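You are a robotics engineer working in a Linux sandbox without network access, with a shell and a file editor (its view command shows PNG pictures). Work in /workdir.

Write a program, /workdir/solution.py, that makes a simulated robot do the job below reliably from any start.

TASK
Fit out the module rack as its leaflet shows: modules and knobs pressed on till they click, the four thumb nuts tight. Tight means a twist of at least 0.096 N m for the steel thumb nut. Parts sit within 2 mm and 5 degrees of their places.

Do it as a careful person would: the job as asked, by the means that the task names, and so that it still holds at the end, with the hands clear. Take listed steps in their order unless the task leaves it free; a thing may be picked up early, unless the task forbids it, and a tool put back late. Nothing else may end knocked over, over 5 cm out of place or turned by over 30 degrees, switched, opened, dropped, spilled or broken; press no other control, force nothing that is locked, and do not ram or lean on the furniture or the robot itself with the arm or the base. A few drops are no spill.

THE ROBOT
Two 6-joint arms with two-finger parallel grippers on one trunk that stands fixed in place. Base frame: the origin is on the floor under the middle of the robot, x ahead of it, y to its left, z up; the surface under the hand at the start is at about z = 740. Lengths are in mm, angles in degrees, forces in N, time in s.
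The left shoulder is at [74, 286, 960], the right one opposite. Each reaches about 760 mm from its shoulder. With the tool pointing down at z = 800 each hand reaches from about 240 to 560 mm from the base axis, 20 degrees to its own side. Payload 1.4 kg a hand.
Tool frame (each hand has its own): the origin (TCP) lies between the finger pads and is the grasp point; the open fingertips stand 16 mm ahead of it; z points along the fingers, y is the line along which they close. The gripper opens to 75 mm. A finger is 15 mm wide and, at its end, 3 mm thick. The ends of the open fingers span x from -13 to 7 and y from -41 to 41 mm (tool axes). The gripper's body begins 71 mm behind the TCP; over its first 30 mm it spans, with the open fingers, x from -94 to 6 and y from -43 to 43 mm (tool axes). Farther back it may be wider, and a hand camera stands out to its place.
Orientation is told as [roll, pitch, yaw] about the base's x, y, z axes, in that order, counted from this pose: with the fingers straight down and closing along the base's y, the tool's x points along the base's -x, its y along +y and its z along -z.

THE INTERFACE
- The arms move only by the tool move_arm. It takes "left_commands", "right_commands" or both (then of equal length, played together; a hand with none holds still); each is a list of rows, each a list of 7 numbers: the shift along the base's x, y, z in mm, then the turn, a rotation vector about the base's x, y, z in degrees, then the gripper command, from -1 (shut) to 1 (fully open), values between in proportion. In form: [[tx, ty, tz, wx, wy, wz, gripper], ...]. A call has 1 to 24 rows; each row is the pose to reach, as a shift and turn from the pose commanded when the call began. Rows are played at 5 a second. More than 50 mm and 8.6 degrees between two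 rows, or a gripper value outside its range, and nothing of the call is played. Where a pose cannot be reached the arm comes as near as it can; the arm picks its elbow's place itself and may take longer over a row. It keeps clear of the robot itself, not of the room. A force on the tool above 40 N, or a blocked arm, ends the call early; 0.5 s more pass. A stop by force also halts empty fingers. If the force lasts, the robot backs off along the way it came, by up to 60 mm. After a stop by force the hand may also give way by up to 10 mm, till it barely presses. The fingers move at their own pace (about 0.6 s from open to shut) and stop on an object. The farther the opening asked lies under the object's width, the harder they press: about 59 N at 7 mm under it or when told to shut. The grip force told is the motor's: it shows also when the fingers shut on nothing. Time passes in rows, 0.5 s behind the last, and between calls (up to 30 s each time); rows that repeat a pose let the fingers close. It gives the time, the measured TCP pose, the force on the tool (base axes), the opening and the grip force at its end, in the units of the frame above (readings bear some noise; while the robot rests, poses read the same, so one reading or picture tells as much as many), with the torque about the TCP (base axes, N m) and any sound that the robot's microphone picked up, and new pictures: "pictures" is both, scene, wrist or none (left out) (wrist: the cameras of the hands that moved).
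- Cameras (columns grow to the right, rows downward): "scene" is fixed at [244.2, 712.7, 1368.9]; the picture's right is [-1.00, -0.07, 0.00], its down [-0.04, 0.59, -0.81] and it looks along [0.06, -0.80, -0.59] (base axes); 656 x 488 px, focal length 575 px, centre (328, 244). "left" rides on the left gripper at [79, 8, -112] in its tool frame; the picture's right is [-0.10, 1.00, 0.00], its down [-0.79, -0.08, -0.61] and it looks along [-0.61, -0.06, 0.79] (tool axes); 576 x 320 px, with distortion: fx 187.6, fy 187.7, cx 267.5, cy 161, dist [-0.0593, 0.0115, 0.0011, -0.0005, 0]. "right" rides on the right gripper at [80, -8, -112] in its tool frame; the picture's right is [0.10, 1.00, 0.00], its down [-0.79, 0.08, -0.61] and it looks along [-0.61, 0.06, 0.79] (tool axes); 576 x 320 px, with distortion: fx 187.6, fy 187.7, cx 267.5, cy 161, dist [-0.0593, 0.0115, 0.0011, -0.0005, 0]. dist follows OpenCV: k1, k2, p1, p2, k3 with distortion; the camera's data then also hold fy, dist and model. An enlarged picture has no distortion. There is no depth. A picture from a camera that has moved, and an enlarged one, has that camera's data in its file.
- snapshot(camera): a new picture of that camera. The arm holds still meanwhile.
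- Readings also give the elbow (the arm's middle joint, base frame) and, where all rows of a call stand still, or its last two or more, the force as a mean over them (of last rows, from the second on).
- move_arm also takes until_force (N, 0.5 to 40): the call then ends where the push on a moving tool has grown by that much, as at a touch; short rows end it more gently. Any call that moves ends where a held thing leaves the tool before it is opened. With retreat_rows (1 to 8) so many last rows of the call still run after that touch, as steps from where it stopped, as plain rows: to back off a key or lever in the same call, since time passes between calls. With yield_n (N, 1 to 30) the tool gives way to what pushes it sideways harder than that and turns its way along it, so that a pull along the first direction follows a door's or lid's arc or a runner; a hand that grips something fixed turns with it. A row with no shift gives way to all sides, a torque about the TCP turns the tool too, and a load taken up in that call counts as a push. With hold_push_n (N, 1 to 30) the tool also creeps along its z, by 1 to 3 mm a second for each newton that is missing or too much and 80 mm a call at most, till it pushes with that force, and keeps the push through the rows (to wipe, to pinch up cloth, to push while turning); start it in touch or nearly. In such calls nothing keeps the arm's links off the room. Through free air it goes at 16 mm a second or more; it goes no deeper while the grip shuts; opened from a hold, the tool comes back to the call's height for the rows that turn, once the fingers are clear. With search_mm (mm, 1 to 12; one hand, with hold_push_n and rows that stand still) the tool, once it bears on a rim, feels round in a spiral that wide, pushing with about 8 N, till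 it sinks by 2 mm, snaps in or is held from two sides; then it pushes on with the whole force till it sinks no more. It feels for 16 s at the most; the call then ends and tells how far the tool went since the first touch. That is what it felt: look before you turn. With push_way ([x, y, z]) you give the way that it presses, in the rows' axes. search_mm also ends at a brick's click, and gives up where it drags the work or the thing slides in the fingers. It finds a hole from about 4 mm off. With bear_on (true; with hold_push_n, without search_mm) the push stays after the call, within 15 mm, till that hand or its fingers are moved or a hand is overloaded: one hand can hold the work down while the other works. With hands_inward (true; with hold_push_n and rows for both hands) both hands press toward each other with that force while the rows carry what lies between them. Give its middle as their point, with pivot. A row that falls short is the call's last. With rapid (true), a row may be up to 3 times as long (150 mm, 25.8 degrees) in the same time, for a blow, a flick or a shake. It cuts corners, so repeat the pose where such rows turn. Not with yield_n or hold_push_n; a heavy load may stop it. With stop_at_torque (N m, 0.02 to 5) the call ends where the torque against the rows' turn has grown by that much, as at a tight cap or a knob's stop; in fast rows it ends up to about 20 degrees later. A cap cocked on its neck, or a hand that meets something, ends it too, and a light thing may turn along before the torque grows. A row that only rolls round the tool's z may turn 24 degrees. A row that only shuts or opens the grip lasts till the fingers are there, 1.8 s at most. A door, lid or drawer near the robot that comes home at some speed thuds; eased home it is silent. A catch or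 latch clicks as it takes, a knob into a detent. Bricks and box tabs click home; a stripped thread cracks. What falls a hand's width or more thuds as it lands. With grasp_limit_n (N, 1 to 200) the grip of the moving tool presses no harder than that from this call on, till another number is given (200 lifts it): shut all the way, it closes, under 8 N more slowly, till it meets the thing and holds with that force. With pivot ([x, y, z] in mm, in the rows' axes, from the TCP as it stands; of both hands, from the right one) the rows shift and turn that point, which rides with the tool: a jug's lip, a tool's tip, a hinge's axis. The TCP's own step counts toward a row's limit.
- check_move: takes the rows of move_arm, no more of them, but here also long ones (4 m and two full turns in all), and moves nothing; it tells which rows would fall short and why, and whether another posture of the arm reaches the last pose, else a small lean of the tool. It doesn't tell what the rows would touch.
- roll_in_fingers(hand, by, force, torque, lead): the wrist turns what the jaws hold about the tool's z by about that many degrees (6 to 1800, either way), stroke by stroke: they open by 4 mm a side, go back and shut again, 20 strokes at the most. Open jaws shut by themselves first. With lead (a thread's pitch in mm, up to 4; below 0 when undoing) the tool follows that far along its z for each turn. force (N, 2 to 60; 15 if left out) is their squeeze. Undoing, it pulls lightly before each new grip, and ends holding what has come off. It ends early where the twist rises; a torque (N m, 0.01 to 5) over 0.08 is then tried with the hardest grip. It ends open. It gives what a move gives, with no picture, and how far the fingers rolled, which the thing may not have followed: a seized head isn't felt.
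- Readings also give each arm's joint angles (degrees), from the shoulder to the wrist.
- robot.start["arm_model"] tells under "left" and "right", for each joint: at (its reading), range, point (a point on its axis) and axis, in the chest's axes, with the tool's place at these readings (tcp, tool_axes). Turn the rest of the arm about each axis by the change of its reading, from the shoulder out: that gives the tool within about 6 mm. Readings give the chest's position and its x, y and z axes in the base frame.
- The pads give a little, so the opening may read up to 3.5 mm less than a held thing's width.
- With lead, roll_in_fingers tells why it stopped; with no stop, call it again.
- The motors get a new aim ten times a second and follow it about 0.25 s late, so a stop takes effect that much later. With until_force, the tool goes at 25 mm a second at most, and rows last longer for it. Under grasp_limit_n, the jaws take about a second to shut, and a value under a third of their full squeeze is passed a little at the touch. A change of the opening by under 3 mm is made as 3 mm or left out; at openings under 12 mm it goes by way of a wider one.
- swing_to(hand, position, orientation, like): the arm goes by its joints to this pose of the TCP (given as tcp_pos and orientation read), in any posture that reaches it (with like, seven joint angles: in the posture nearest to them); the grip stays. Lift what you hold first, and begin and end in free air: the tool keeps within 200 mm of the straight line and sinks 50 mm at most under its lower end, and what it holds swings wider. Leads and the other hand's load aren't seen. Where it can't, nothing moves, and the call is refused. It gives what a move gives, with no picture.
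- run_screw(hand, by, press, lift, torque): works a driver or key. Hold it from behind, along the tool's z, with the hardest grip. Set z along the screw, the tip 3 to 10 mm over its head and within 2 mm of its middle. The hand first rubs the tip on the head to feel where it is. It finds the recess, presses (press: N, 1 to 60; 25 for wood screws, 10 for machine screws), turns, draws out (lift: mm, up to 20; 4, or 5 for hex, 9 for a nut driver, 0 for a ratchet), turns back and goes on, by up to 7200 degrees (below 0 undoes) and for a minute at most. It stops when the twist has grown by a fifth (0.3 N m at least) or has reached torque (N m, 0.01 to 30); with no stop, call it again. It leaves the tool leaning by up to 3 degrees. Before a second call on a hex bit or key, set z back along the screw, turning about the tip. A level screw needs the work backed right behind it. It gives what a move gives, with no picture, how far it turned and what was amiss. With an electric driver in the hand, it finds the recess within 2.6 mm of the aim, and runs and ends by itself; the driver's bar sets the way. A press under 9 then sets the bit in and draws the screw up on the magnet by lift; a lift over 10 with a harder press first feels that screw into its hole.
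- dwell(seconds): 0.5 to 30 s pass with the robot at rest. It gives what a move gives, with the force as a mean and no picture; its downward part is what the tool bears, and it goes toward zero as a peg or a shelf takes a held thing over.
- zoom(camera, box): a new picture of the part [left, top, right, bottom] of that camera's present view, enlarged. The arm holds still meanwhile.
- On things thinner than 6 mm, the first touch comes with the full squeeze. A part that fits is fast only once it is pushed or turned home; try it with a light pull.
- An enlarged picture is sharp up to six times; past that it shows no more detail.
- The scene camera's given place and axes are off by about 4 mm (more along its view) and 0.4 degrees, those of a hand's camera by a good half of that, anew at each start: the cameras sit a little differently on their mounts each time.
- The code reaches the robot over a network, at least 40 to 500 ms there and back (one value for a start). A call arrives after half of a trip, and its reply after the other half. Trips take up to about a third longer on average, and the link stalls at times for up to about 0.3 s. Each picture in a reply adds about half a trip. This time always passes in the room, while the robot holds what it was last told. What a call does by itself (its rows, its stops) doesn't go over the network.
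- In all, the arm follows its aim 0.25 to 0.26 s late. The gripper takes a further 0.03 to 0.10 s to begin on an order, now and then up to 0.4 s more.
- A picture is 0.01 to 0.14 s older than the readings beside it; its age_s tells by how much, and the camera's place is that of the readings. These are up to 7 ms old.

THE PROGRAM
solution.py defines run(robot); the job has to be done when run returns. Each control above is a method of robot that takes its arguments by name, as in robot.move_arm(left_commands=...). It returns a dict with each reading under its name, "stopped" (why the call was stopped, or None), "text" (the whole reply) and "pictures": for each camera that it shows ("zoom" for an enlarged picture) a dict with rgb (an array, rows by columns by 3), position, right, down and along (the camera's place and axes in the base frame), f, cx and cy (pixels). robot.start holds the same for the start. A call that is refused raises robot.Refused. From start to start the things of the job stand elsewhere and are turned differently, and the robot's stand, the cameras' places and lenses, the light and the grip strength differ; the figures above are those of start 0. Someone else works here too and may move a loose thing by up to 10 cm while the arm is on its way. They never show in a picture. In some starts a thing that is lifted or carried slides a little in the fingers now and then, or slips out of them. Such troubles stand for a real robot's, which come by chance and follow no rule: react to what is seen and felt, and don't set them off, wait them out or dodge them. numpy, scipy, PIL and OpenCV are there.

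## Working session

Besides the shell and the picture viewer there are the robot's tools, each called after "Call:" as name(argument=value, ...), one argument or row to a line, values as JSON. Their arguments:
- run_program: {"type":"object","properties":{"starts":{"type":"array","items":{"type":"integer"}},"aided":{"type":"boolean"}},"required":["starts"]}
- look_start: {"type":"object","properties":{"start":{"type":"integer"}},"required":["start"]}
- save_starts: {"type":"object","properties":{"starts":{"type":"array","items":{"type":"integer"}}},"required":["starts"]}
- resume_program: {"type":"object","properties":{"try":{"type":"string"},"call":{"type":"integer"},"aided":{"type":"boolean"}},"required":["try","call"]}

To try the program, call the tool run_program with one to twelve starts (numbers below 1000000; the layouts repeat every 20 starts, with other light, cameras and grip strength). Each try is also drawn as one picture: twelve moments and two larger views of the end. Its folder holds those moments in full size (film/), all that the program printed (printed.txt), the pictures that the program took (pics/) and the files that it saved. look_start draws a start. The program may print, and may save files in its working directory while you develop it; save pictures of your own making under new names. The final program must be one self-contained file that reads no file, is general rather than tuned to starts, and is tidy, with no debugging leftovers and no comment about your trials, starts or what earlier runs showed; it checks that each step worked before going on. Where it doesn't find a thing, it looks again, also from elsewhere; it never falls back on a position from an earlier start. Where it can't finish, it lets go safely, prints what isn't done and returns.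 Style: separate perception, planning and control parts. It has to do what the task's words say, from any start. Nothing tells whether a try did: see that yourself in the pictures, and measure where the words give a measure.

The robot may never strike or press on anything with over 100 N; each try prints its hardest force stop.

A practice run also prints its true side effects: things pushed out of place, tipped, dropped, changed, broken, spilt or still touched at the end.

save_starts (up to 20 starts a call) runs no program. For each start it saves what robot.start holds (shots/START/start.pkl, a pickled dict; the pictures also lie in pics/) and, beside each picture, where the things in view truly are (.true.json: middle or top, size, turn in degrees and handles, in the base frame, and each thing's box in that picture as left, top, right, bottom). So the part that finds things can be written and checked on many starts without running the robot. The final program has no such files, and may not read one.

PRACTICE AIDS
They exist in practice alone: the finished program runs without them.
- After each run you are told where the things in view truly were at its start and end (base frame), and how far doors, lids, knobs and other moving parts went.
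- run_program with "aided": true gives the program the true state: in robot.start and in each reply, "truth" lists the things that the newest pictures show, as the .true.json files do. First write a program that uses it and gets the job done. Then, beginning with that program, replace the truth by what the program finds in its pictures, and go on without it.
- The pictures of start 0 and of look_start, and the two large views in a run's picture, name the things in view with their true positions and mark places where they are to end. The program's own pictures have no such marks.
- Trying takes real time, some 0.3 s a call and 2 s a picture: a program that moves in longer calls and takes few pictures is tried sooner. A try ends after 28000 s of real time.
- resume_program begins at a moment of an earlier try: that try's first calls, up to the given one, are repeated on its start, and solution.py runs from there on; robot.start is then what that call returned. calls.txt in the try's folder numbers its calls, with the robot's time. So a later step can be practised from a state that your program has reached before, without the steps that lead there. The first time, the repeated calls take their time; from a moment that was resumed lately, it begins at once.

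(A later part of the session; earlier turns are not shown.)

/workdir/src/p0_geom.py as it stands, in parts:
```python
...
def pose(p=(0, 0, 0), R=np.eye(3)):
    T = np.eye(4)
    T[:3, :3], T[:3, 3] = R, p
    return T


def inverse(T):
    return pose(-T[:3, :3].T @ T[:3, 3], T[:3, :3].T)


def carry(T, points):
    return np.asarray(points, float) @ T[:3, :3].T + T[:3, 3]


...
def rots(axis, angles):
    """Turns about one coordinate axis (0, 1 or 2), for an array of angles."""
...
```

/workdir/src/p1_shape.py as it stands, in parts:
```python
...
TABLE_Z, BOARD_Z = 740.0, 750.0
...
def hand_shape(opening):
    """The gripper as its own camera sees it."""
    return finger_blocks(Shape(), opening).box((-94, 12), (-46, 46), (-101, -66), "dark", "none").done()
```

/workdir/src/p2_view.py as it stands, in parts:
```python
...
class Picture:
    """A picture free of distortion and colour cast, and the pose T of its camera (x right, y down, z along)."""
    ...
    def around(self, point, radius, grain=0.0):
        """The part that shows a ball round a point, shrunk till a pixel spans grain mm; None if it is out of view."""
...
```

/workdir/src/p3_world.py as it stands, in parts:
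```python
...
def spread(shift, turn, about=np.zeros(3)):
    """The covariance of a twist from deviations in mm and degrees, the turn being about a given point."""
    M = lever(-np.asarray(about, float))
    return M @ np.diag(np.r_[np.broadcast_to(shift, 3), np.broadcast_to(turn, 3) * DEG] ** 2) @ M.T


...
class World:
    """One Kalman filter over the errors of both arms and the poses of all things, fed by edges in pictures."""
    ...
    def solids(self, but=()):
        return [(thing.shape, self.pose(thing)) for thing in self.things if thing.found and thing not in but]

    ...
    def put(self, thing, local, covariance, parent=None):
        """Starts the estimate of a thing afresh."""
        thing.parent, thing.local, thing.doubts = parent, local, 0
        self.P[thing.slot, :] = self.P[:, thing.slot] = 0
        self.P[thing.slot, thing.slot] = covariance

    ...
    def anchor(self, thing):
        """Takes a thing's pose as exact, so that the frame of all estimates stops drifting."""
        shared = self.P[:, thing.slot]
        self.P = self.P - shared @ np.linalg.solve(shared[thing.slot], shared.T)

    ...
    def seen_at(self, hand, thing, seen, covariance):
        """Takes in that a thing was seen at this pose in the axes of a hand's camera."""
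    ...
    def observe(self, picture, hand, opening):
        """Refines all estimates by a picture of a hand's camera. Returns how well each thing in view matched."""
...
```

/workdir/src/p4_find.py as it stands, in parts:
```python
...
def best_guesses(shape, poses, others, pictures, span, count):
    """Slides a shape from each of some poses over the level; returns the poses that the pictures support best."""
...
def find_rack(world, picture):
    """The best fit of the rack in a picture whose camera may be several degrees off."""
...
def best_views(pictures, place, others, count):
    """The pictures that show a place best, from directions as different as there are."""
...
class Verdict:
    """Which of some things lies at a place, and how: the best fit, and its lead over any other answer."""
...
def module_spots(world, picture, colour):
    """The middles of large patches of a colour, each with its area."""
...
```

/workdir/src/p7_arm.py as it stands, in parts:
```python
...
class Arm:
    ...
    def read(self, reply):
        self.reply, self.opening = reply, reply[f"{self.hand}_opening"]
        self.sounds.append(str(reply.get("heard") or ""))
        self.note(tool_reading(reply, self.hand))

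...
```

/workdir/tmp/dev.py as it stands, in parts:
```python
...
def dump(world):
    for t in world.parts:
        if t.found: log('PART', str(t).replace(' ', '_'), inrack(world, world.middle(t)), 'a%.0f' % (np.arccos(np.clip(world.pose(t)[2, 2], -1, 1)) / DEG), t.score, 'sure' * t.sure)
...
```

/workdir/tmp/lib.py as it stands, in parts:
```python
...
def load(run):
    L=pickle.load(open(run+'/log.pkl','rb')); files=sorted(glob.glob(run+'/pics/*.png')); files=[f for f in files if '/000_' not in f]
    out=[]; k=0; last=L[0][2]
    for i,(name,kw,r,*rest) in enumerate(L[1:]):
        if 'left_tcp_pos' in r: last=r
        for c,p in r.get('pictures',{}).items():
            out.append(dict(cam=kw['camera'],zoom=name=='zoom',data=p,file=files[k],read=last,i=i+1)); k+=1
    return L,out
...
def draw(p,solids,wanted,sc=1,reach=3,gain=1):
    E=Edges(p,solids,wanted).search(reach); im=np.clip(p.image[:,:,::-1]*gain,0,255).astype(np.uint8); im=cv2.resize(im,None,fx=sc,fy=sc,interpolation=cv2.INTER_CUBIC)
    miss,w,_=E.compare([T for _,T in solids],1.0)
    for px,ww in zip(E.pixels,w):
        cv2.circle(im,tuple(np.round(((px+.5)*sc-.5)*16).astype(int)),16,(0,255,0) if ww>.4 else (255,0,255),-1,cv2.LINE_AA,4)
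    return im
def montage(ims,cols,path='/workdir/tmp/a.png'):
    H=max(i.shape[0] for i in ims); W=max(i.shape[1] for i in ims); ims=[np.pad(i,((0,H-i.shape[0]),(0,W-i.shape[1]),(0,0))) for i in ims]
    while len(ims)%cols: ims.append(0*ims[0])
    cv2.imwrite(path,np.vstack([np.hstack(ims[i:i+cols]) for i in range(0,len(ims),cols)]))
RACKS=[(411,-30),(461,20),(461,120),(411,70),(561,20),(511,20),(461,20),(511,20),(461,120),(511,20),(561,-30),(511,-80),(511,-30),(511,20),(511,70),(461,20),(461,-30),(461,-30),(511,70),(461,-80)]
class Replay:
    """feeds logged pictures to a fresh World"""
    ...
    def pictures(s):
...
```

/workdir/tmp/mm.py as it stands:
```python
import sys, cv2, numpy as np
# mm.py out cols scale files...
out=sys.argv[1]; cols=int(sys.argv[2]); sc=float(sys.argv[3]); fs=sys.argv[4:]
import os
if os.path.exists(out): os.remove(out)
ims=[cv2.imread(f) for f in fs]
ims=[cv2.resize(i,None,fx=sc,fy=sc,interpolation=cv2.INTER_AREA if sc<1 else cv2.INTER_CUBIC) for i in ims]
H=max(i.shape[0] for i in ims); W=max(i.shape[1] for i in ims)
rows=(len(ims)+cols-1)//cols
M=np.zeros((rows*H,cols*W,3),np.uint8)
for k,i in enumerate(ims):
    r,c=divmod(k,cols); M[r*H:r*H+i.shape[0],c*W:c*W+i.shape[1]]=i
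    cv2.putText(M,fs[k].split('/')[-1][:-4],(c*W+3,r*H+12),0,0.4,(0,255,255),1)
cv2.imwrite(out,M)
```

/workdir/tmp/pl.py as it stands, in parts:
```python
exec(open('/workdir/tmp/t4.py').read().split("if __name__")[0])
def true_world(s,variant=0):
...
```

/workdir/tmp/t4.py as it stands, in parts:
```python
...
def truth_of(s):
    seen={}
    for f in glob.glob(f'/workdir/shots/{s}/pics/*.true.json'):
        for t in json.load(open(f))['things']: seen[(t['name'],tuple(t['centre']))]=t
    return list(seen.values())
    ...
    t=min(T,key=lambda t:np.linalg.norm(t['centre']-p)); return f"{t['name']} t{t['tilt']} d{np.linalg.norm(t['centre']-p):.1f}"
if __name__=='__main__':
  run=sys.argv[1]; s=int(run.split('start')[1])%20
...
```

```bash
cd /workdir && grep -v '  see' runs/020_start7/trace.txt | cut -c1-160
```

```text
[27] prepared 58.60 20.06
[29]   verdict [ -33. -228.   30.] 35 n1 red module a89 0.74 0.11 cpu 0.60
[29]   verdict [ -17. -165.   30.] 35 n1 yellow module a0 0.49 0.21 cpu 0.58
[31]   verdict [ 15. 154.  30.] 35 n1 blue module a87 0.66 0.01 cpu 0.78
[31]   verdict [-95. 248.  30.] 35 n1 green module a88 0.65 0.02 cpu 0.80
[31]   verdict [-148.   82.    7.] 6 n1 red small knob a0 0.77 0.14 cpu 0.19
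[31]   verdict [ 52. 356.  -3.] 6 n1 thumb nut a90 0.48 0.10 cpu 0.13
[31]   verdict [-80. 348.  -3.] 6 n1 thumb nut a90 0.34 0.02 cpu 0.10
[31]   verdict [-42. 350.  -3.] 6 n1 thumb nut a90 0.45 0.02 cpu 0.11
[31]   verdict [-169.   41.    7.] 6 n1 thumb nut a0 0.71 0.06 cpu 0.09
[31]   verdict [-100.  356.   -3.] 6 n1 thumb nut a90 0.46 0.01 cpu 0.10
[31]   verdict [136. 271.  -3.] 6 n1 thumb nut a0 0.12 0.01 cpu 0.10
[31]   verdict [-151.   -1.    7.] 6 n1 thumb nut a90 0.57 0.00 cpu 0.11
[31]   verdict [-131.  308.    7.] 6 n1 thumb nut a43 0.61 0.09 cpu 0.19
[31]   verdict [-118.   88.    7.] 6 n1 thumb nut a90 0.50 0.01 cpu 0.10
[31]   verdict [-112.  -59.    7.] 6 n2 thumb nut a90 0.52 0.01 cpu 0.24
[31]   verdict [156. 205.  -3.] 6 n1 thumb nut a0 0.12 0.00 cpu 0.12
[31]   verdict [-15. 115.   7.] 6 n1 thumb nut a90 0.21 0.02 cpu 0.18
[31]   verdict [-88. 102.   7.] 6 n1 thumb nut a90 0.24 0.01 cpu 0.11
[31]   verdict [-20. 171.   7.] 6 n1 thumb nut a90 0.35 0.03 cpu 0.15
[31]   verdict [-239.  -64.   -3.] 6 n1 green large knob a90 0.39 0.01 cpu 0.39
[31]   verdict [-235.  -99.   -3.] 6 n1 blue small knob a23 0.59 0.16 cpu 0.40
[31]   verdict [-150.  -82.    7.] 6 n1 yellow large knob a0 0.66 0.14 cpu 0.18
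[31]   verdict [-111. -129.    7.] 6 n1 red large knob a0 0.64 0.12 cpu 0.21
[31]   verdict [-203. -145.    7.] 6 n1 thumb nut a90 0.48 0.02 cpu 0.10
[31]   verdict [ -69. -170.    7.] 6 n1 thumb nut a90 0.33 0.02 cpu 0.11
[31]   verdict [ -55. -110.    7.] 6 n1 thumb nut a180 0.35 0.02 cpu 0.16
[31]   verdict [  -6. -192.    7.] 6 n1 thumb nut a90 0.41 0.01 cpu 0.15
[31]   verdict [  87. -240.    7.] 6 n1 thumb nut a90 0.29 0.05 cpu 0.13
[31]   verdict [ -36. -136.    7.] 6 n1 thumb nut a90 0.41 0.10 cpu 0.14
[31]   verdict [-82. -89.   7.] 6 n1 thumb nut a90 0.37 0.08 cpu 0.16
[31]   verdict [-261.  -60.   -3.] 6 n1 thumb nut a90 0.28 0.00 cpu 0.10
[31]   verdict [-172. -201.    7.] 6 n1 thumb nut a90 0.23 0.01 cpu 0.09
[33]   verdict [  92. -180.    7.] 6 n1 yellow small knob a48 0.30 0.05 cpu 0.37
[33]   verdict [  70. -189.    7.] 6 n1 thumb nut a89 0.38 0.01 cpu 0.11
[33]   verdict [ -47. -182.    7.] 6 n2 thumb nut a180 0.48 0.01 cpu 0.24
[33]   verdict [ -52. -171.    7.] 6 n1 thumb nut a180 0.50 0.01 cpu 0.15
[33]   verdict [  49. -193.    7.] 6 n2 thumb nut a90 0.30 0.01 cpu 0.25
[33]   verdict [ -25. -192.    7.] 6 n2 thumb nut a180 0.38 0.00 cpu 0.26
[33]   verdict [ -43. -259.    7.] 6 n2 thumb nut a91 0.56 0.01 cpu 0.20
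[33]   verdict [ 159. -242.   -3.] 6 n1 thumb nut a90 0.59 0.09 cpu 0.09
[33]   verdict [  -6. -260.    7.] 6 n1 thumb nut a91 0.62 0.08 cpu 0.11
[33]   verdict [ -78. -257.    7.] 6 n2 thumb nut a91 0.54 0.16 cpu 0.19
[33]   verdict [  35. -260.    7.] 6 n2 thumb nut a90 0.56 0.02 cpu 0.19
[33]   verdict [  94. -362.   -3.] 6 n1 thumb nut a90 0.44 0.06 cpu 0.13
[33]   verdict [-201. -359.   -4.] 6 n1 thumb nut a90 0.49 0.01 cpu 0.11
[33]   verdict [ -34. -360.   -3.] 6 n1 thumb nut a90 0.57 0.08 cpu 0.12
[33]   verdict [ -61. -359.   -3.] 6 n1 thumb nut a89 0.45 0.00 cpu 0.12
[33]   verdict [  54. -358.   -3.] 6 n1 thumb nut a90 0.44 0.08 cpu 0.12
[33]   verdict [-214. -313.    6.] 6 n1 thumb nut a90 0.37 0.00 cpu 0.19
[33]   verdict [  95. -312.    7.] 6 n1 thumb nut a90 0.39 0.03 cpu 0.20
[35]   verdict [128.  31.  -3.] 6 n1 blue large knob a89 0.45 0.01 cpu 0.23
[35]   verdict [ -48. -131.    7.] 6 n2 yellow large knob a88 0.31 0.04 cpu 0.38
[35]   verdict [ -80. -132.    7.] 6 n2 yellow large knob a88 0.32 0.02 cpu 0.36
[35]   verdict [ -81. -152.    7.] 6 n1 yellow small knob a90 0.07 0.00 cpu 0.18
[35]   verdict [ -25. -132.    7.] 6 n1 thumb nut a0 0.34 0.04 cpu 0.11
[35]   verdict [-103.  -63.    7.] 6 n3 thumb nut a0 0.67 0.11 cpu 0.35
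[35]   verdict [-134.   -8.    7.] 6 n3 thumb nut a1 0.63 0.09 cpu 0.34
[35]   verdict [142. 121.  -3.] 6 n1 thumb nut a90 0.34 0.07 cpu 0.14
[35]   verdict [-169.   33.    7.] 6 n1 thumb nut a0 0.59 0.03 cpu 0.10
[35]   verdict [109. 128.  -3.] 6 n1 thumb nut a150 0.36 0.03 cpu 0.31
[35]   verdict [108. 149.  -3.] 6 n1 thumb nut a90 0.55 0.03 cpu 0.20
[35]   verdict [111. -17.  -3.] 6 n1 thumb nut a150 0.33 0.03 cpu 0.28
[35]   verdict [128. -32.  -3.] 6 n1 thumb nut a90 0.29 0.03 cpu 0.13
[35]   verdict [ -53. -103.    7.] 6 n2 thumb nut a91 0.61 0.08 cpu 0.29
[35]   verdict [ -18. -104.    7.] 6 n2 thumb nut a90 0.51 0.02 cpu 0.25
[38]   verdict [-85. 312.   7.] 6 n2 thumb nut a90 0.57 0.01 cpu 0.47
[38]   verdict [ 92. 369.  -3.] 6 n1 thumb nut a90 0.42 0.02 cpu 0.13
[38]   verdict [-223.  365.   -3.] 6 n1 thumb nut a91 0.61 0.07 cpu 0.10
[38]   verdict [-142.  352.   -3.] 6 n1 thumb nut a91 0.56 0.04 cpu 0.13
[38]   verdict [-25. 385.  -3.] 6 n1 thumb nut a90 0.59 0.00 cpu 0.12
[38]   verdict [ 91. 171.   7.] 6 n1 thumb nut a90 0.40 0.02 cpu 0.10
[38]   verdict [-95. 360.  -3.] 6 n2 thumb nut a89 0.50 0.01 cpu 0.23
[38]   verdict [-42. 328.  -3.] 6 n2 thumb nut a42 0.38 0.02 cpu 0.50
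[38]   verdict [-185.  359.   -3.] 6 n1 thumb nut a89 0.58 0.06 cpu 0.12
[38]   verdict [-65. 327.  -3.] 6 n2 thumb nut a139 0.44 0.02 cpu 0.52
[38]   verdict [-215.  314.    7.] 6 n1 thumb nut a91 0.48 0.08 cpu 0.21
[38]   verdict [ 23. 190.   7.] 6 n1 thumb nut a90 0.38 0.04 cpu 0.12
[38]   verdict [-44. 371.  -3.] 6 n2 thumb nut a90 0.42 0.04 cpu 0.23
[38]   verdict [ -8. 330.  -3.] 6 n2 thumb nut a41 0.38 0.04 cpu 0.55
[38]   verdict [ 56. 192.   7.] 6 n1 thumb nut a90 0.45 0.06 cpu 0.11
[38]   verdict [-147.  326.   -3.] 6 n1 thumb nut a90 0.45 0.05 cpu 0.23
[38]   verdict [ 93. 314.   7.] 6 n2 thumb nut a91 0.51 0.04 cpu 0.41
[38]   verdict [-92. 284.   7.] 6 n1 thumb nut a90 0.41 0.02 cpu 0.10
[38]   verdict [-51. 282.   7.] 6 n1 thumb nut a90 0.39 0.02 cpu 0.10
[38]   verdict [-130.  283.    7.] 6 n2 thumb nut a90 0.46 0.04 cpu 0.18
[40]   verdict [-108.   86.    7.] 6 n2 thumb nut a1 0.70 0.07 cpu 0.18
[40]   verdict [115.  97.  -3.] 6 n2 thumb nut a29 0.21 0.01 cpu 0.44
[40]   verdict [-262.  107.   -3.] 6 n1 thumb nut a90 0.51 0.01 cpu 0.09
[40]   verdict [-111.  198.    7.] 6 n2 thumb nut a90 0.20 0.06 cpu 0.21
[40]   verdict [-80. 195.   7.] 6 n1 thumb nut a90 0.13 0.04 cpu 0.11
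[40]   verdict [-61. 102.   7.] 6 n2 thumb nut a90 0.56 0.05 cpu 0.22
[40]   verdict [  2. 103.   7.] 6 n1 thumb nut a91 0.56 0.03 cpu 0.13
[40]   verdict [-259.  197.   -3.] 6 n1 thumb nut a90 0.34 0.05 cpu 0.09
[40]   verdict [-231.  204.   -3.] 6 n1 thumb nut a90 0.26 0.00 cpu 0.25
[40]   verdict [-26. 103.   7.] 6 n1 thumb nut a91 0.63 0.05 cpu 0.12
[40]   verdict [-231.  126.   -3.] 6 n1 thumb nut a90 0.22 0.02 cpu 0.19
[40]   verdict [-138.   10.    7.] 6 n3 thumb nut a91 0.39 0.00 cpu 0.28
[40]   verdict [-262.  151.   -3.] 6 n1 thumb nut a90 0.35 0.01 cpu 0.09
[40]   verdict [ 35. 105.   7.] 6 n1 thumb nut a91 0.59 0.04 cpu 0.14
[40]   verdict [-140.  190.    7.] 6 n2 thumb nut a90 0.14 0.01 cpu 0.19
[40]   verdict [-229.   27.   -3.] 6 n1 thumb nut a91 0.55 0.01 cpu 0.16
[40]   verdict [-241.   64.   -3.] 6 n1 thumb nut a90 0.16 0.01 cpu 0.09
[42]   verdict [ -56. -134.    7.] 6 n3 yellow large knob a88 0.25 0.01 cpu 0.59
[42]   verdict [  70. -122.    7.] 6 n1 yellow large knob a90 0.16 0.01 cpu 0.32
[42]   verdict [ -59. -153.    7.] 6 n2 yellow small knob a90 0.15 0.00 cpu 0.48
[42]   verdict [-206. -146.    7.] 6 n2 thumb nut a0 0.46 0.00 cpu 0.21
[42]   verdict [ -25. -304.    6.] 6 n2 thumb nut a180 0.17 0.01 cpu 0.27
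[42]   verdict [-195. -335.   -4.] 6 n2 thumb nut a90 0.27 0.02 cpu 0.23
[42]   verdict [-169. -334.   -4.] 6 n2 thumb nut a90 0.23 0.02 cpu 0.23
[42]   verdict [  31. -307.    7.] 6 n2 thumb nut a90 0.10 0.02 cpu 0.24
[42]   verdict [ -61. -343.   -4.] 6 n2 thumb nut a0 0.36 0.01 cpu 0.24
[42]   verdict [  35. -365.   -4.] 6 n1 thumb nut a90 0.41 0.01 cpu 0.13
[42]   verdict [-188. -240.    6.] 6 n2 thumb nut a90 0.18 0.01 cpu 0.19
[42]   verdict [  94. -257.    7.] 6 n2 thumb nut a90 0.27 0.02 cpu 0.43
[42]   verdict [-259. -185.   -4.] 6 n1 thumb nut a90 0.35 0.05 cpu 0.09
[42]   verdict [-150. -188.    7.] 6 n3 thumb nut a90 0.19 0.01 cpu 0.26
[42]   verdict [-221. -138.    7.] 6 n2 thumb nut a180 0.29 0.00 cpu 0.34
[42]   verdict [-259. -215.   -4.] 6 n1 thumb nut a90 0.32 0.06 cpu 0.09
[42]   verdict [-219. -221.    6.] 6 n2 thumb nut a90 0.35 0.00 cpu 0.38
[42]   verdict [-230. -178.   -4.] 6 n1 thumb nut a89 0.45 0.03 cpu 0.21
[42]   verdict [ -29. -195.    7.] 6 n3 thumb nut a0 0.32 0.02 cpu 0.39
[44]   verdict [135. 134.  -3.] 6 n2 thumb nut a180 0.29 0.05 cpu 0.26
[44]   verdict [143.  70.  -3.] 6 n1 thumb nut a90 0.30 0.04 cpu 0.14
[44]   verdict [-22. 378.  -3.] 6 n2 thumb nut a0 0.60 0.02 cpu 0.23
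[44]   verdict [-52. 382.  -3.] 6 n2 thumb nut a90 0.55 0.01 cpu 0.21
[44]   verdict [ 37. 380.  -3.] 6 n2 thumb nut a90 0.60 0.02 cpu 0.24
[44]   verdict [ 79. 338.  -3.] 6 n3 thumb nut a90 0.26 0.01 cpu 0.34
[44]   verdict [116. 108.  -3.] 6 n2 thumb nut a90 0.23 0.02 cpu 0.53
[44]   verdict [-30. 207.   7.] 6 n3 thumb nut a180 0.27 0.00 cpu 0.31
[44]   verdict [ 14. 308.   7.] 6 n2 thumb nut a91 0.43 0.06 cpu 0.47
[44]   verdict [-10. 177.   7.] 6 n2 thumb nut a90 0.41 0.00 cpu 0.21
[44]   verdict [113. 302.  -3.] 6 n3 thumb nut a52 0.30 0.06 cpu 0.60
[44]   verdict [102. 188.   7.] 6 n2 thumb nut a123 0.38 0.01 cpu 0.45
[44]   verdict [ -0. 265.   7.] 6 n2 thumb nut a90 0.26 0.04 cpu 0.20
[44]   verdict [-101.  215.    7.] 6 n1 thumb nut a180 0.26 0.00 cpu 0.11
[44]   verdict [-58. 220.   7.] 6 n2 thumb nut a90 0.43 0.00 cpu 0.22
[44]   verdict [ 44. 259.   7.] 6 n3 thumb nut a90 0.11 0.01 cpu 0.34
[44]   verdict [164. 171.  -3.] 6 n1 thumb nut a90 0.47 0.18 cpu 0.12
[44]   verdict [-85. 200.   7.] 6 n2 thumb nut a90 0.11 0.02 cpu 0.20
[47]   verdict [  88. -144.    7.] 6 n2 yellow large knob a90 0.44 0.04 cpu 0.45
[47]   verdict [  59. -131.    7.] 6 n2 yellow small knob a91 0.22 0.00 cpu 0.61
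[47]   verdict [ -90. -363.   -4.] 6 n2 green small knob a90 0.29 0.01 cpu 0.48
[47]   verdict [ -10. -359.   -4.] 6 n2 green small knob a90 0.30 0.02 cpu 0.56
[47]   verdict [ -78. -187.    7.] 6 n3 yellow large knob a90 0.06 0.01 cpu 0.67
[47]   verdict [ -17. -134.    7.] 6 n1 yellow small knob a90 0.35 0.01 cpu 0.25
[47]   verdict [ -90. -312.    6.] 6 n2 thumb nut a134 0.28 0.01 cpu 0.54
[47]   verdict [  92. -354.   -4.] 6 n2 thumb nut a91 0.39 0.00 cpu 0.25
[47]   verdict [ -74. -310.    6.] 6 n3 thumb nut a45 0.40 0.08 cpu 0.78
[47]   verdict [  -0. -311.    6.] 6 n3 thumb nut a45 0.42 0.09 cpu 0.86
[47]   verdict [ -51. -309.    6.] 6 n2 thumb nut a142 0.29 0.04 cpu 0.51
[47]   verdict [ 156. -226.   -3.] 6 n2 thumb nut a90 0.37 0.02 cpu 0.20
[47]   verdict [  93. -114.    7.] 6 n2 thumb nut a47 0.35 0.02 cpu 0.63
[47]   verdict [ -94. -257.    6.] 6 n3 thumb nut a90 0.29 0.05 cpu 0.32
[47]   verdict [ 150. -135.   -3.] 6 n2 thumb nut a90 0.39 0.01 cpu 0.27
[47]   verdict [132. -60.  -3.] 6 n1 thumb nut a90 0.29 0.02 cpu 0.16
[47]   verdict [  94. -225.    7.] 6 n3 thumb nut a90 0.32 0.01 cpu 0.84
[47]   verdict [ 101. -276.    7.] 6 n3 thumb nut a46 0.31 0.01 cpu 0.78
[47]   verdict [  -1. -120.    7.] 6 n1 thumb nut a90 0.36 0.01 cpu 0.18
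[49]   verdict [-216.  355.   -3.] 6 n2 thumb nut a91 0.54 0.03 cpu 0.20
[49]   verdict [-188.  354.   -3.] 6 n1 thumb nut a91 0.61 0.02 cpu 0.11
[49]   verdict [-258.  -54.   -3.] 6 n1 thumb nut a90 0.28 0.00 cpu 0.11
[49]   verdict [-217.  307.    7.] 6 n2 thumb nut a134 0.35 0.02 cpu 0.38
[49]   verdict [-160.  329.   -3.] 6 n1 thumb nut a90 0.41 0.04 cpu 0.21
[49]   verdict [-139.  310.    7.] 6 n2 thumb nut a43 0.36 0.09 cpu 0.39
[49]   verdict [-221.   -5.    7.] 6 n1 thumb nut a90 0.42 0.15 cpu 0.21
[49]   verdict [-179.   66.    7.] 6 n3 thumb nut a90 0.20 0.03 cpu 0.28
[49]   verdict [-262.   37.   -3.] 6 n1 thumb nut a91 0.40 0.09 cpu 0.13
[49]   verdict [-162.   73.    7.] 6 n3 thumb nut a90 0.22 0.02 cpu 0.29
[49]   verdict [-229.  129.   -3.] 6 n2 thumb nut a92 0.29 0.01 cpu 0.42
[49]   verdict [-229.  203.   -3.] 6 n2 thumb nut a91 0.33 0.02 cpu 0.46
[49]   verdict [-258.  199.   -3.] 6 n2 thumb nut a89 0.39 0.10 cpu 0.19
[49]   verdict [-216.   36.    7.] 6 n3 thumb nut a90 0.27 0.04 cpu 0.59
[49]   verdict [-220.   99.    7.] 6 n2 thumb nut a90 0.26 0.00 cpu 0.44
[49]   verdict [-218.   76.    7.] 6 n2 thumb nut a90 0.27 0.03 cpu 0.42
[49] searched 183.20 106.93
[49] PART red_module [ -20.  -237.7   21.3] a88 0.74 
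[49] PART blue_module [ 42.8 156.5  20. ] a87 0.66 
[49] PART yellow_module [  11.3 -158.2   36.2] a0 0.49 
[49] PART green_module [-73.3 259.5  20. ] a88 0.65 
[49] PART thumb_nut [-101.9  -62.9    6.1] a0 0.67 
[49] PART thumb_nut [-107.8   86.4    6.3] a1 0.70 
[49] PART thumb_nut [-175.9   40.2    6.4] a1 0.71 
[49] PART thumb_nut [-141.6   -2.2    6.2] a1 0.63 
[49] PART red_large_knob [-107.8 -127.     8.4] a0 0.64 
[49] PART blue_large_knob [126.1  30.1   0.5] a89 0.45 
[49] PART yellow_large_knob [-149.9  -86.9    8.4] a1 0.66 
[49] PART red_small_knob [-147.1   81.9    8.5] a0 0.77 
[49] PART blue_small_knob [-235.   -98.4    1.7] a23 0.59 
[49] examine red module
[51]   verdict [ -20. -238.   21.] 25 n1 red module a90 0.60 0.02 cpu 0.63
[53]   verdict [ -20. -238.   21.] 25 n2 red module a88 0.73 0.10 cpu 1.39
[53] examine yellow module
[55]   verdict [  11. -158.   36.] 25 n1 yellow module a0 0.67 0.38 cpu 0.69
[55] examine red large knob
[57]   verdict [-108. -127.    8.] 10 n1 red large knob a0 0.72 0.13 cpu 0.26
[57] examine blue small knob
[59]   verdict [-235.  -98.    2.] 10 n1 blue small knob a0 0.51 0.16 cpu 0.56
[61]   verdict [-235.  -98.    2.] 10 n2 blue small knob a0 0.53 0.16 cpu 1.02
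[61] examine yellow large knob
[63]   verdict [-150.  -87.    8.] 10 n1 yellow large knob a0 0.58 0.08 cpu 0.25
[65]   verdict [-150.  -87.    8.] 10 n2 yellow large knob a0 0.66 0.12 cpu 0.46
[65] examine thumb nut
[67]   verdict [-102.  -63.    6.] 10 n1 thumb nut a0 0.65 0.17 cpu 0.18
[67] examine thumb nut
[69]   verdict [-142.   -2.    6.] 10 n1 thumb nut a1 0.63 0.10 cpu 0.14
[69] examine blue large knob
[71]   verdict [126.  30.   0.] 10 n1 blue large knob a90 0.50 0.06 cpu 0.16
[74]   verdict [126.  30.   0.] 10 n2 blue large knob a89 0.51 0.07 cpu 0.29
[77]   verdict [126.  30.   0.] 10 n3 blue large knob a89 0.53 0.09 cpu 0.45
[77] examine thumb nut
[79]   verdict [-176.   40.    6.] 10 n1 thumb nut a0 0.60 0.01 cpu 0.14
[81]   verdict [-176.   40.    6.] 10 n2 thumb nut a1 0.69 0.21 cpu 0.25
[81] examine red small knob
[83]   verdict [-147.   82.    9.] 10 n1 red small knob a0 0.70 0.13 cpu 0.13
[83] examine thumb nut
[85]   verdict [-108.   87.    6.] 10 n1 thumb nut a0 0.57 0.03 cpu 0.13
[88]   verdict [-108.   87.    6.] 10 n2 thumb nut a1 0.70 0.21 cpu 0.30
[88] examine blue module
[90]   verdict [ 43. 157.  20.] 25 n1 blue module a88 0.64 0.05 cpu 0.75
[92]   verdict [ 43. 157.  20.] 25 n2 blue module a88 0.68 0.18 cpu 1.63
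[92] examine green module
[94]   verdict [-73. 260.  20.] 25 n1 green module a88 0.77 0.32 cpu 0.83
[94] examined 337.60 176.11
[94] PART red_module [ -18.8 -239.6   19.6] a88 0.73 sure
[94] PART blue_module [ 42.  155.6  20.3] a88 0.68 sure
[94] PART yellow_module [  -0.4 -141.8   36.2] a0 0.67 sure
[94] PART green_module [-73.4 258.8  19.7] a88 0.77 sure
[94] PART thumb_nut [-102.1  -61.7    5. ] a1 0.65 sure
[94] PART thumb_nut [-108.2   86.9    6. ] a1 0.70 sure
[94] PART thumb_nut [-176.5   39.6    6. ] a0 0.69 sure
[94] PART thumb_nut [-141.1   -2.1    6. ] a0 0.63 sure
[94] PART red_large_knob [-107.7 -126.7    8.3] a0 0.72 sure
[94] PART blue_large_knob [128.   28.6   0.3] a89 0.53 sure
[94] PART yellow_large_knob [-150.1  -87.1    8.8] a0 0.66 sure
[94] PART red_small_knob [-147.1   81.9    8.7] a0 0.70 sure
[94] PART blue_small_knob [-235.4 -104.3   -1.5] a0 0.53 sure
```

```bash
cd /workdir && python3 tmp/mm.py tmp/a.png 2 1.3 runs/020_start1/o0034.jpg runs/020_start1/o0036.jpg runs/020_start1/o0040.jpg runs/020_start1/o0052.jpg runs/020_start7/o0029.jpg runs/020_start7/o0038.jpg
```

```text
(no output)
```

View /workdir/tmp/a.png

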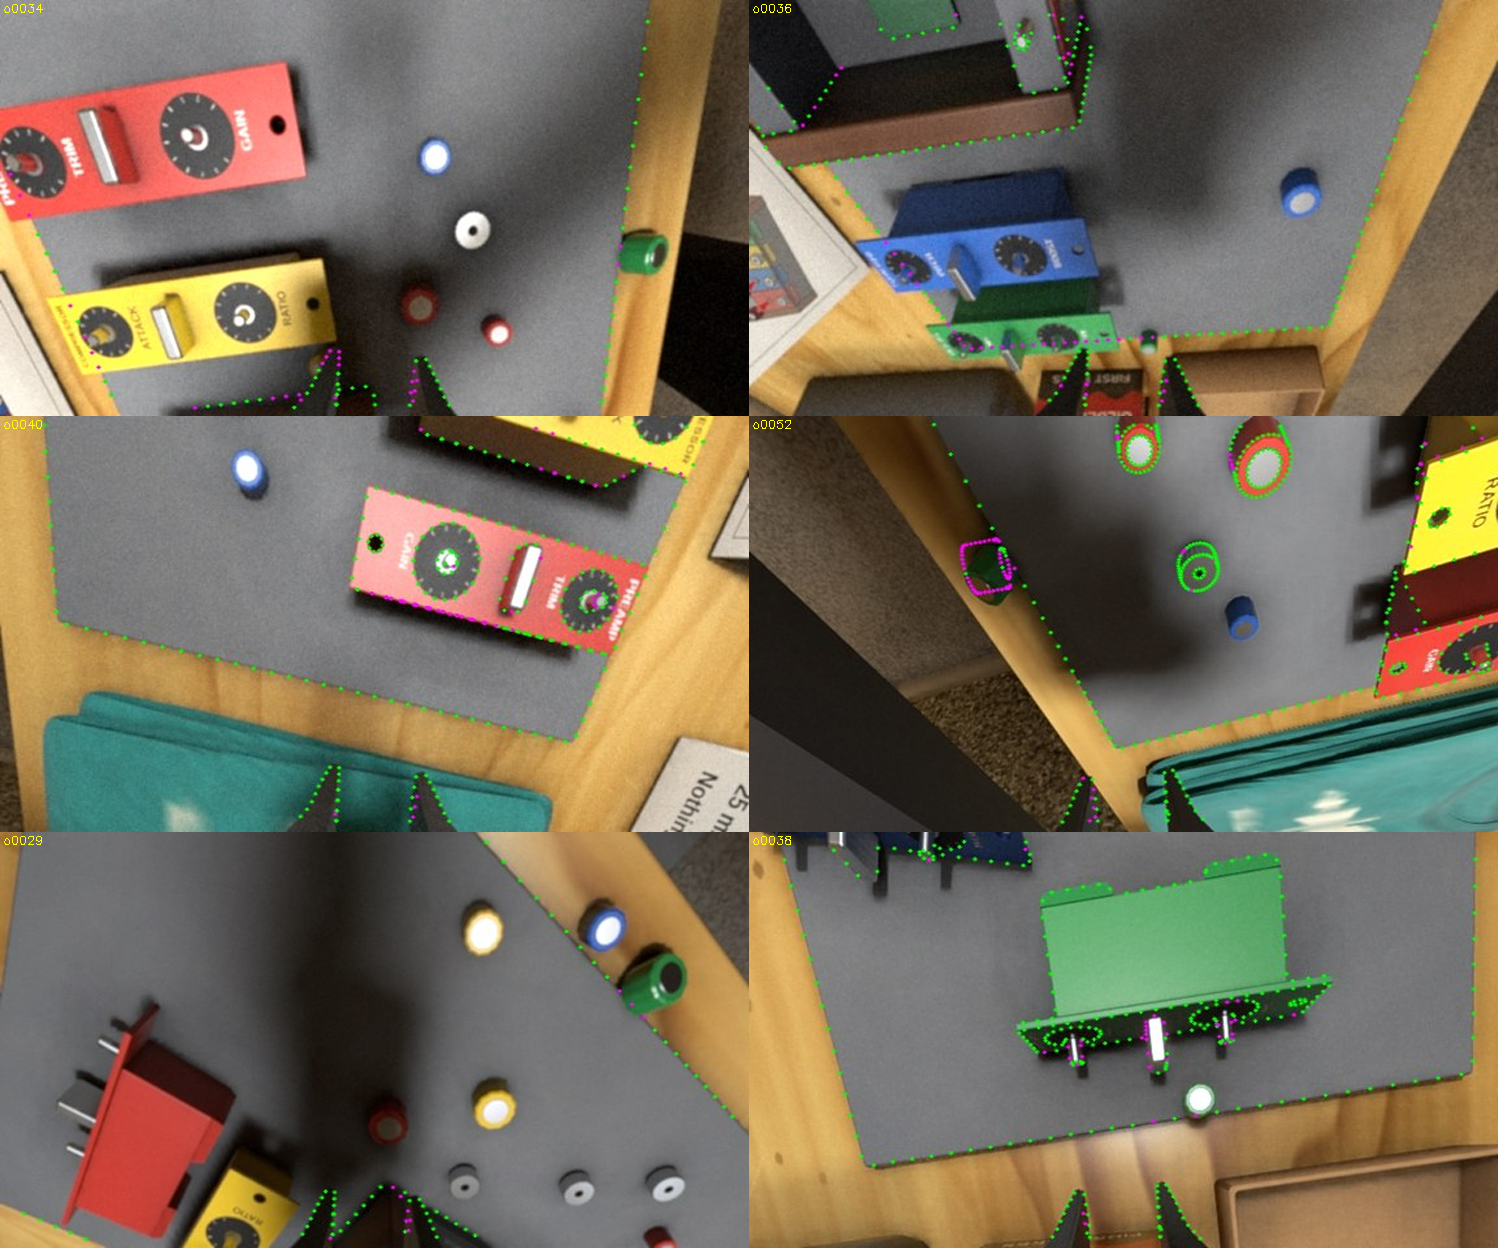

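```bash
cd /workdir && cat > tmp/rp.py <<'EOF'
exec(open('/workdir/tmp/t4.py').read().split("if __name__")[0])
def replay(run, verbose=False):
    """world with rack, board and modules; all zoom pictures with true camera poses"""
    s=int(run.split('start')[1])%20
    R=Replay(run); world=R.world; locked=set(); pics=[]; n=0
    for e,h,op,p in R.pictures():
        if not e['zoom'] and h not in locked:
            fit=find_rack(world,p)
            if not(fit and fit.score>.57): continue
            if not world.rack.found: world.put(world.rack, pose((*fit.T[:2,3], BOARD_Z), rots(2, np.arctan2(fit.T[1,0],fit.T[0,0]))), spread((60,60,0.1),(0.05,0.05,10)))
            world.seen_at(h, world.rack, inverse(p.T)@fit.T, 4*fit.covariance+spread(1,.3)); locked.add(h)
        world.observe(p,h,op)
        if not world.board.found: world.put(world.board, best_guesses(world.board.shape,[world.pose(world.rack)@pose((-60,0,0))],world.solids(),[p],40,1)[0], spread((5,5,.1),(.05,.05,1)))
        p.call=e['i']; p.cam=h; pics.append(p)
        lastwide=max(x['i'] for x in R.P if not x['zoom'])
        if e['i']==lastwide+1: world.anchor(world.board)
        p.survey=e['i']>lastwide+1
        if p.survey:
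            for c,m in world.modules.items():
                sp=[] if m.found else module_spots(world,p,c)
                for _,place in sorted(sp,key=lambda s:-s[0])[:1]:
                    v=Verdict(world,[m],place,[q for q in pics if q.survey],35)
                    if v.score>.42: world.put(m,v.fit.T,v.fit.covariance+spread((1.2,1.2,0),(0,0,.5)))
    return world,[p for p in pics if p.survey],s
def cached(run):
    f=run+'/replay.pkl'
    if not os.path.exists(f):
        w,pics,s=replay(run)
        pickle.dump(dict(s=s,poses=[w.pose(t) if t.found else None for t in w.things],mounts=w.mounts,pics=[dict(p.__dict__,hand=p.hand[1],image=p.image.astype(np.float16),op=2*p.hand[0].corners[-2][4:,1].min()-.4) for p in pics]),open(f,'wb'))
    d=pickle.load(open(f,'rb')); w=World(d['mounts']); pics=[]
    for t,T in zip(w.things,d['poses']):
        if T is not None: w.put(t,T,spread(.5,.2))
    for q in d['pics']:
        p=Picture.__new__(Picture); p.__dict__.update(q); p.image=p.image.astype(np.float32); p.hand=(hand_shape(q['op']),q['hand']); pics.append(p)
    return w,pics,d['s']
def truths(world,s):
    M=world.pose(world.rack)@inverse(pose((*RACKS[s],750))); out=[]
    for t in truth_of(s):
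        n=t['name']
        if 'knob' in n or 'nut' in n:
            p=carry(M,t['centre'])
            if not any(np.linalg.norm(p-o[1])<4 for o in out): out.append((n,p,t['tilt']))
    return out
def thing_named(world,n):
    return world.nuts[0] if 'nut' in n else next(k for k in world.knobs if k.kind in n and k.colour in n)
if __name__=='__main__':
    for r in sys.argv[1:]:
        w,p,s=cached(r); print(r,len(p),len(truths(w,s)),[m.found for m in w.modules.values()],p[0].op)
EOF
export OPENBLAS_NUM_THREADS=1; time (python3 tmp/rp.py runs/020_start1 & python3 tmp/rp.py runs/020_start7; wait)
cat > tmp/d1.py <<'EOF'
exec(open('/workdir/tmp/rp.py').read().split("if __name__")[0])
ims=[]
for run,names in (('runs/020_start1',['small blue','small yellow','large green']),('runs/020_start7',['small yellow','small green','large green','small blue'])):
    w,pics,s=cached(run)
    for n,p,tilt in truths(w,s):
        if any(k in n for k in names):
            t=thing_named(w,n); k=0
            for q in pics:
                if k<3 and best_views([q],p,w.solids(),1):
                    k+=1; v=Verdict(w,[t],p,[q],6); part=q.around(p,22)
                    if not v.score: continue
                    sc=300/max(part.size); im=draw(part,[(t.shape,v.fit.T)],[0],sc=sc,gain=1.3)
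                    cv2.putText(im,'%s t%d c%d %.2f a%d'%(n[:9],tilt,q.call,v.score,np.degrees(np.arccos(v.fit.T[2,2]))),(2,12),0,.45,(255,255,255)); ims.append(im)
montage(ims,6)
EOF
python3 tmp/d1.py
```

```text
runs/020_start7 31 12 [True, True, True, True] 23.8
runs/020_start1 29 12 [True, True, True, True] 24.1
real	0m15.247s
user	0m26.689s
sys	0m0.480s
Traceback (most recent call last):
  File "/workdir/tmp/d1.py", line 1, in <module>
    exec(open('/workdir/tmp/rp.py').read().split("if __name__")[0])
    ~~~~^^^^^^^^^^^^^^^^^^^^^^^^^^^^^^^^^^^^^^^^^^^^^^^^^^^^^^^^^^^
  File "<string>", line 1
    exec(open('/workdir/tmp/t4.py').read().split("
                                                 ^
SyntaxError: unterminated string literal (detected at line 1)
```

View /workdir/tmp/a.png

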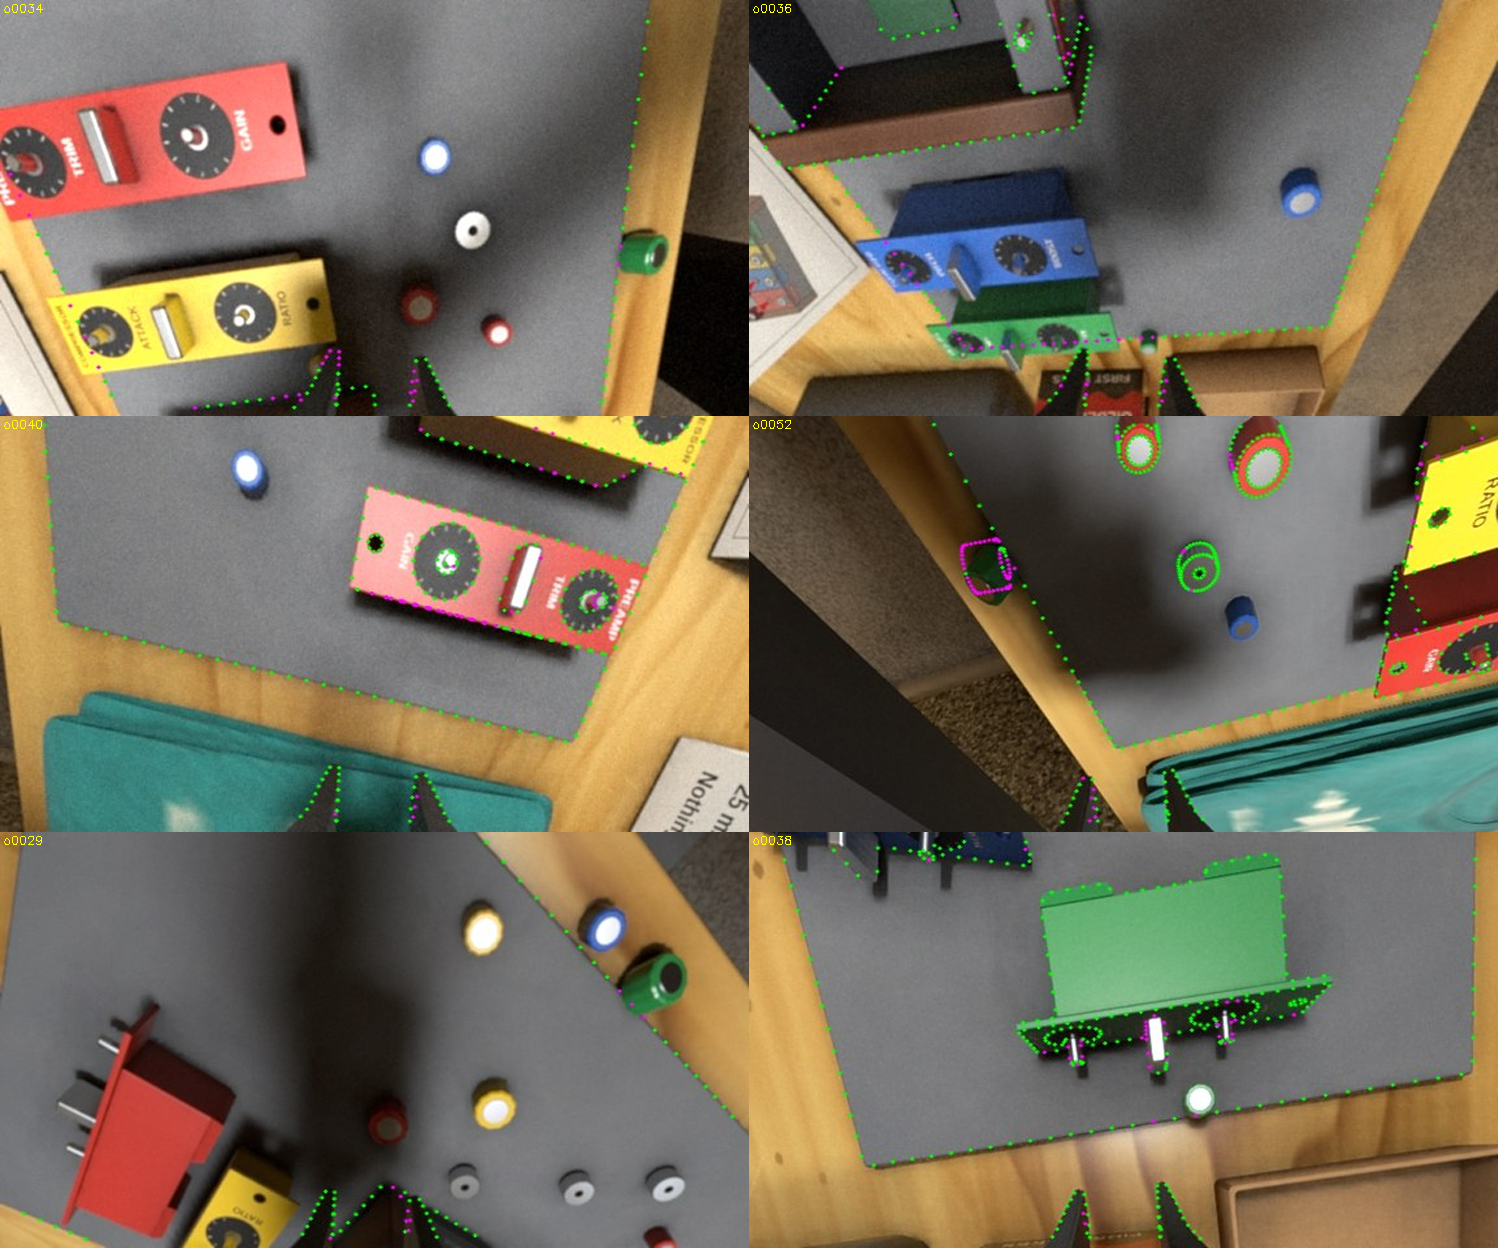

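```bash
cd /workdir && export OPENBLAS_NUM_THREADS=1; python3 - <<'EOF'
s=open('tmp/rp.py').read().split('\n')
s[0]='''exec(open('/workdir/tmp/lib.py').read())
def truth_of(s):
    seen={}
    for f in glob.glob(f'/workdir/shots/{s}/pics/*.true.json'):
        for t in json.load(open(f))['things']: seen[(t['name'],tuple(t['centre']))]=t
    return list(seen.values())'''
s='\n'.join(s); a,b=s.split("if __name__=='__main__':")
open('tmp/rp.py','w').write(a)
open('tmp/mk.py','w').write("exec(open('/workdir/tmp/rp.py').read())\nif 1:"+b)
EOF
sed -i "1s/.*/exec(open('\/workdir\/tmp\/rp.py').read())/" tmp/d1.py; python3 tmp/d1.py && echo ok
```

```text
ok
```

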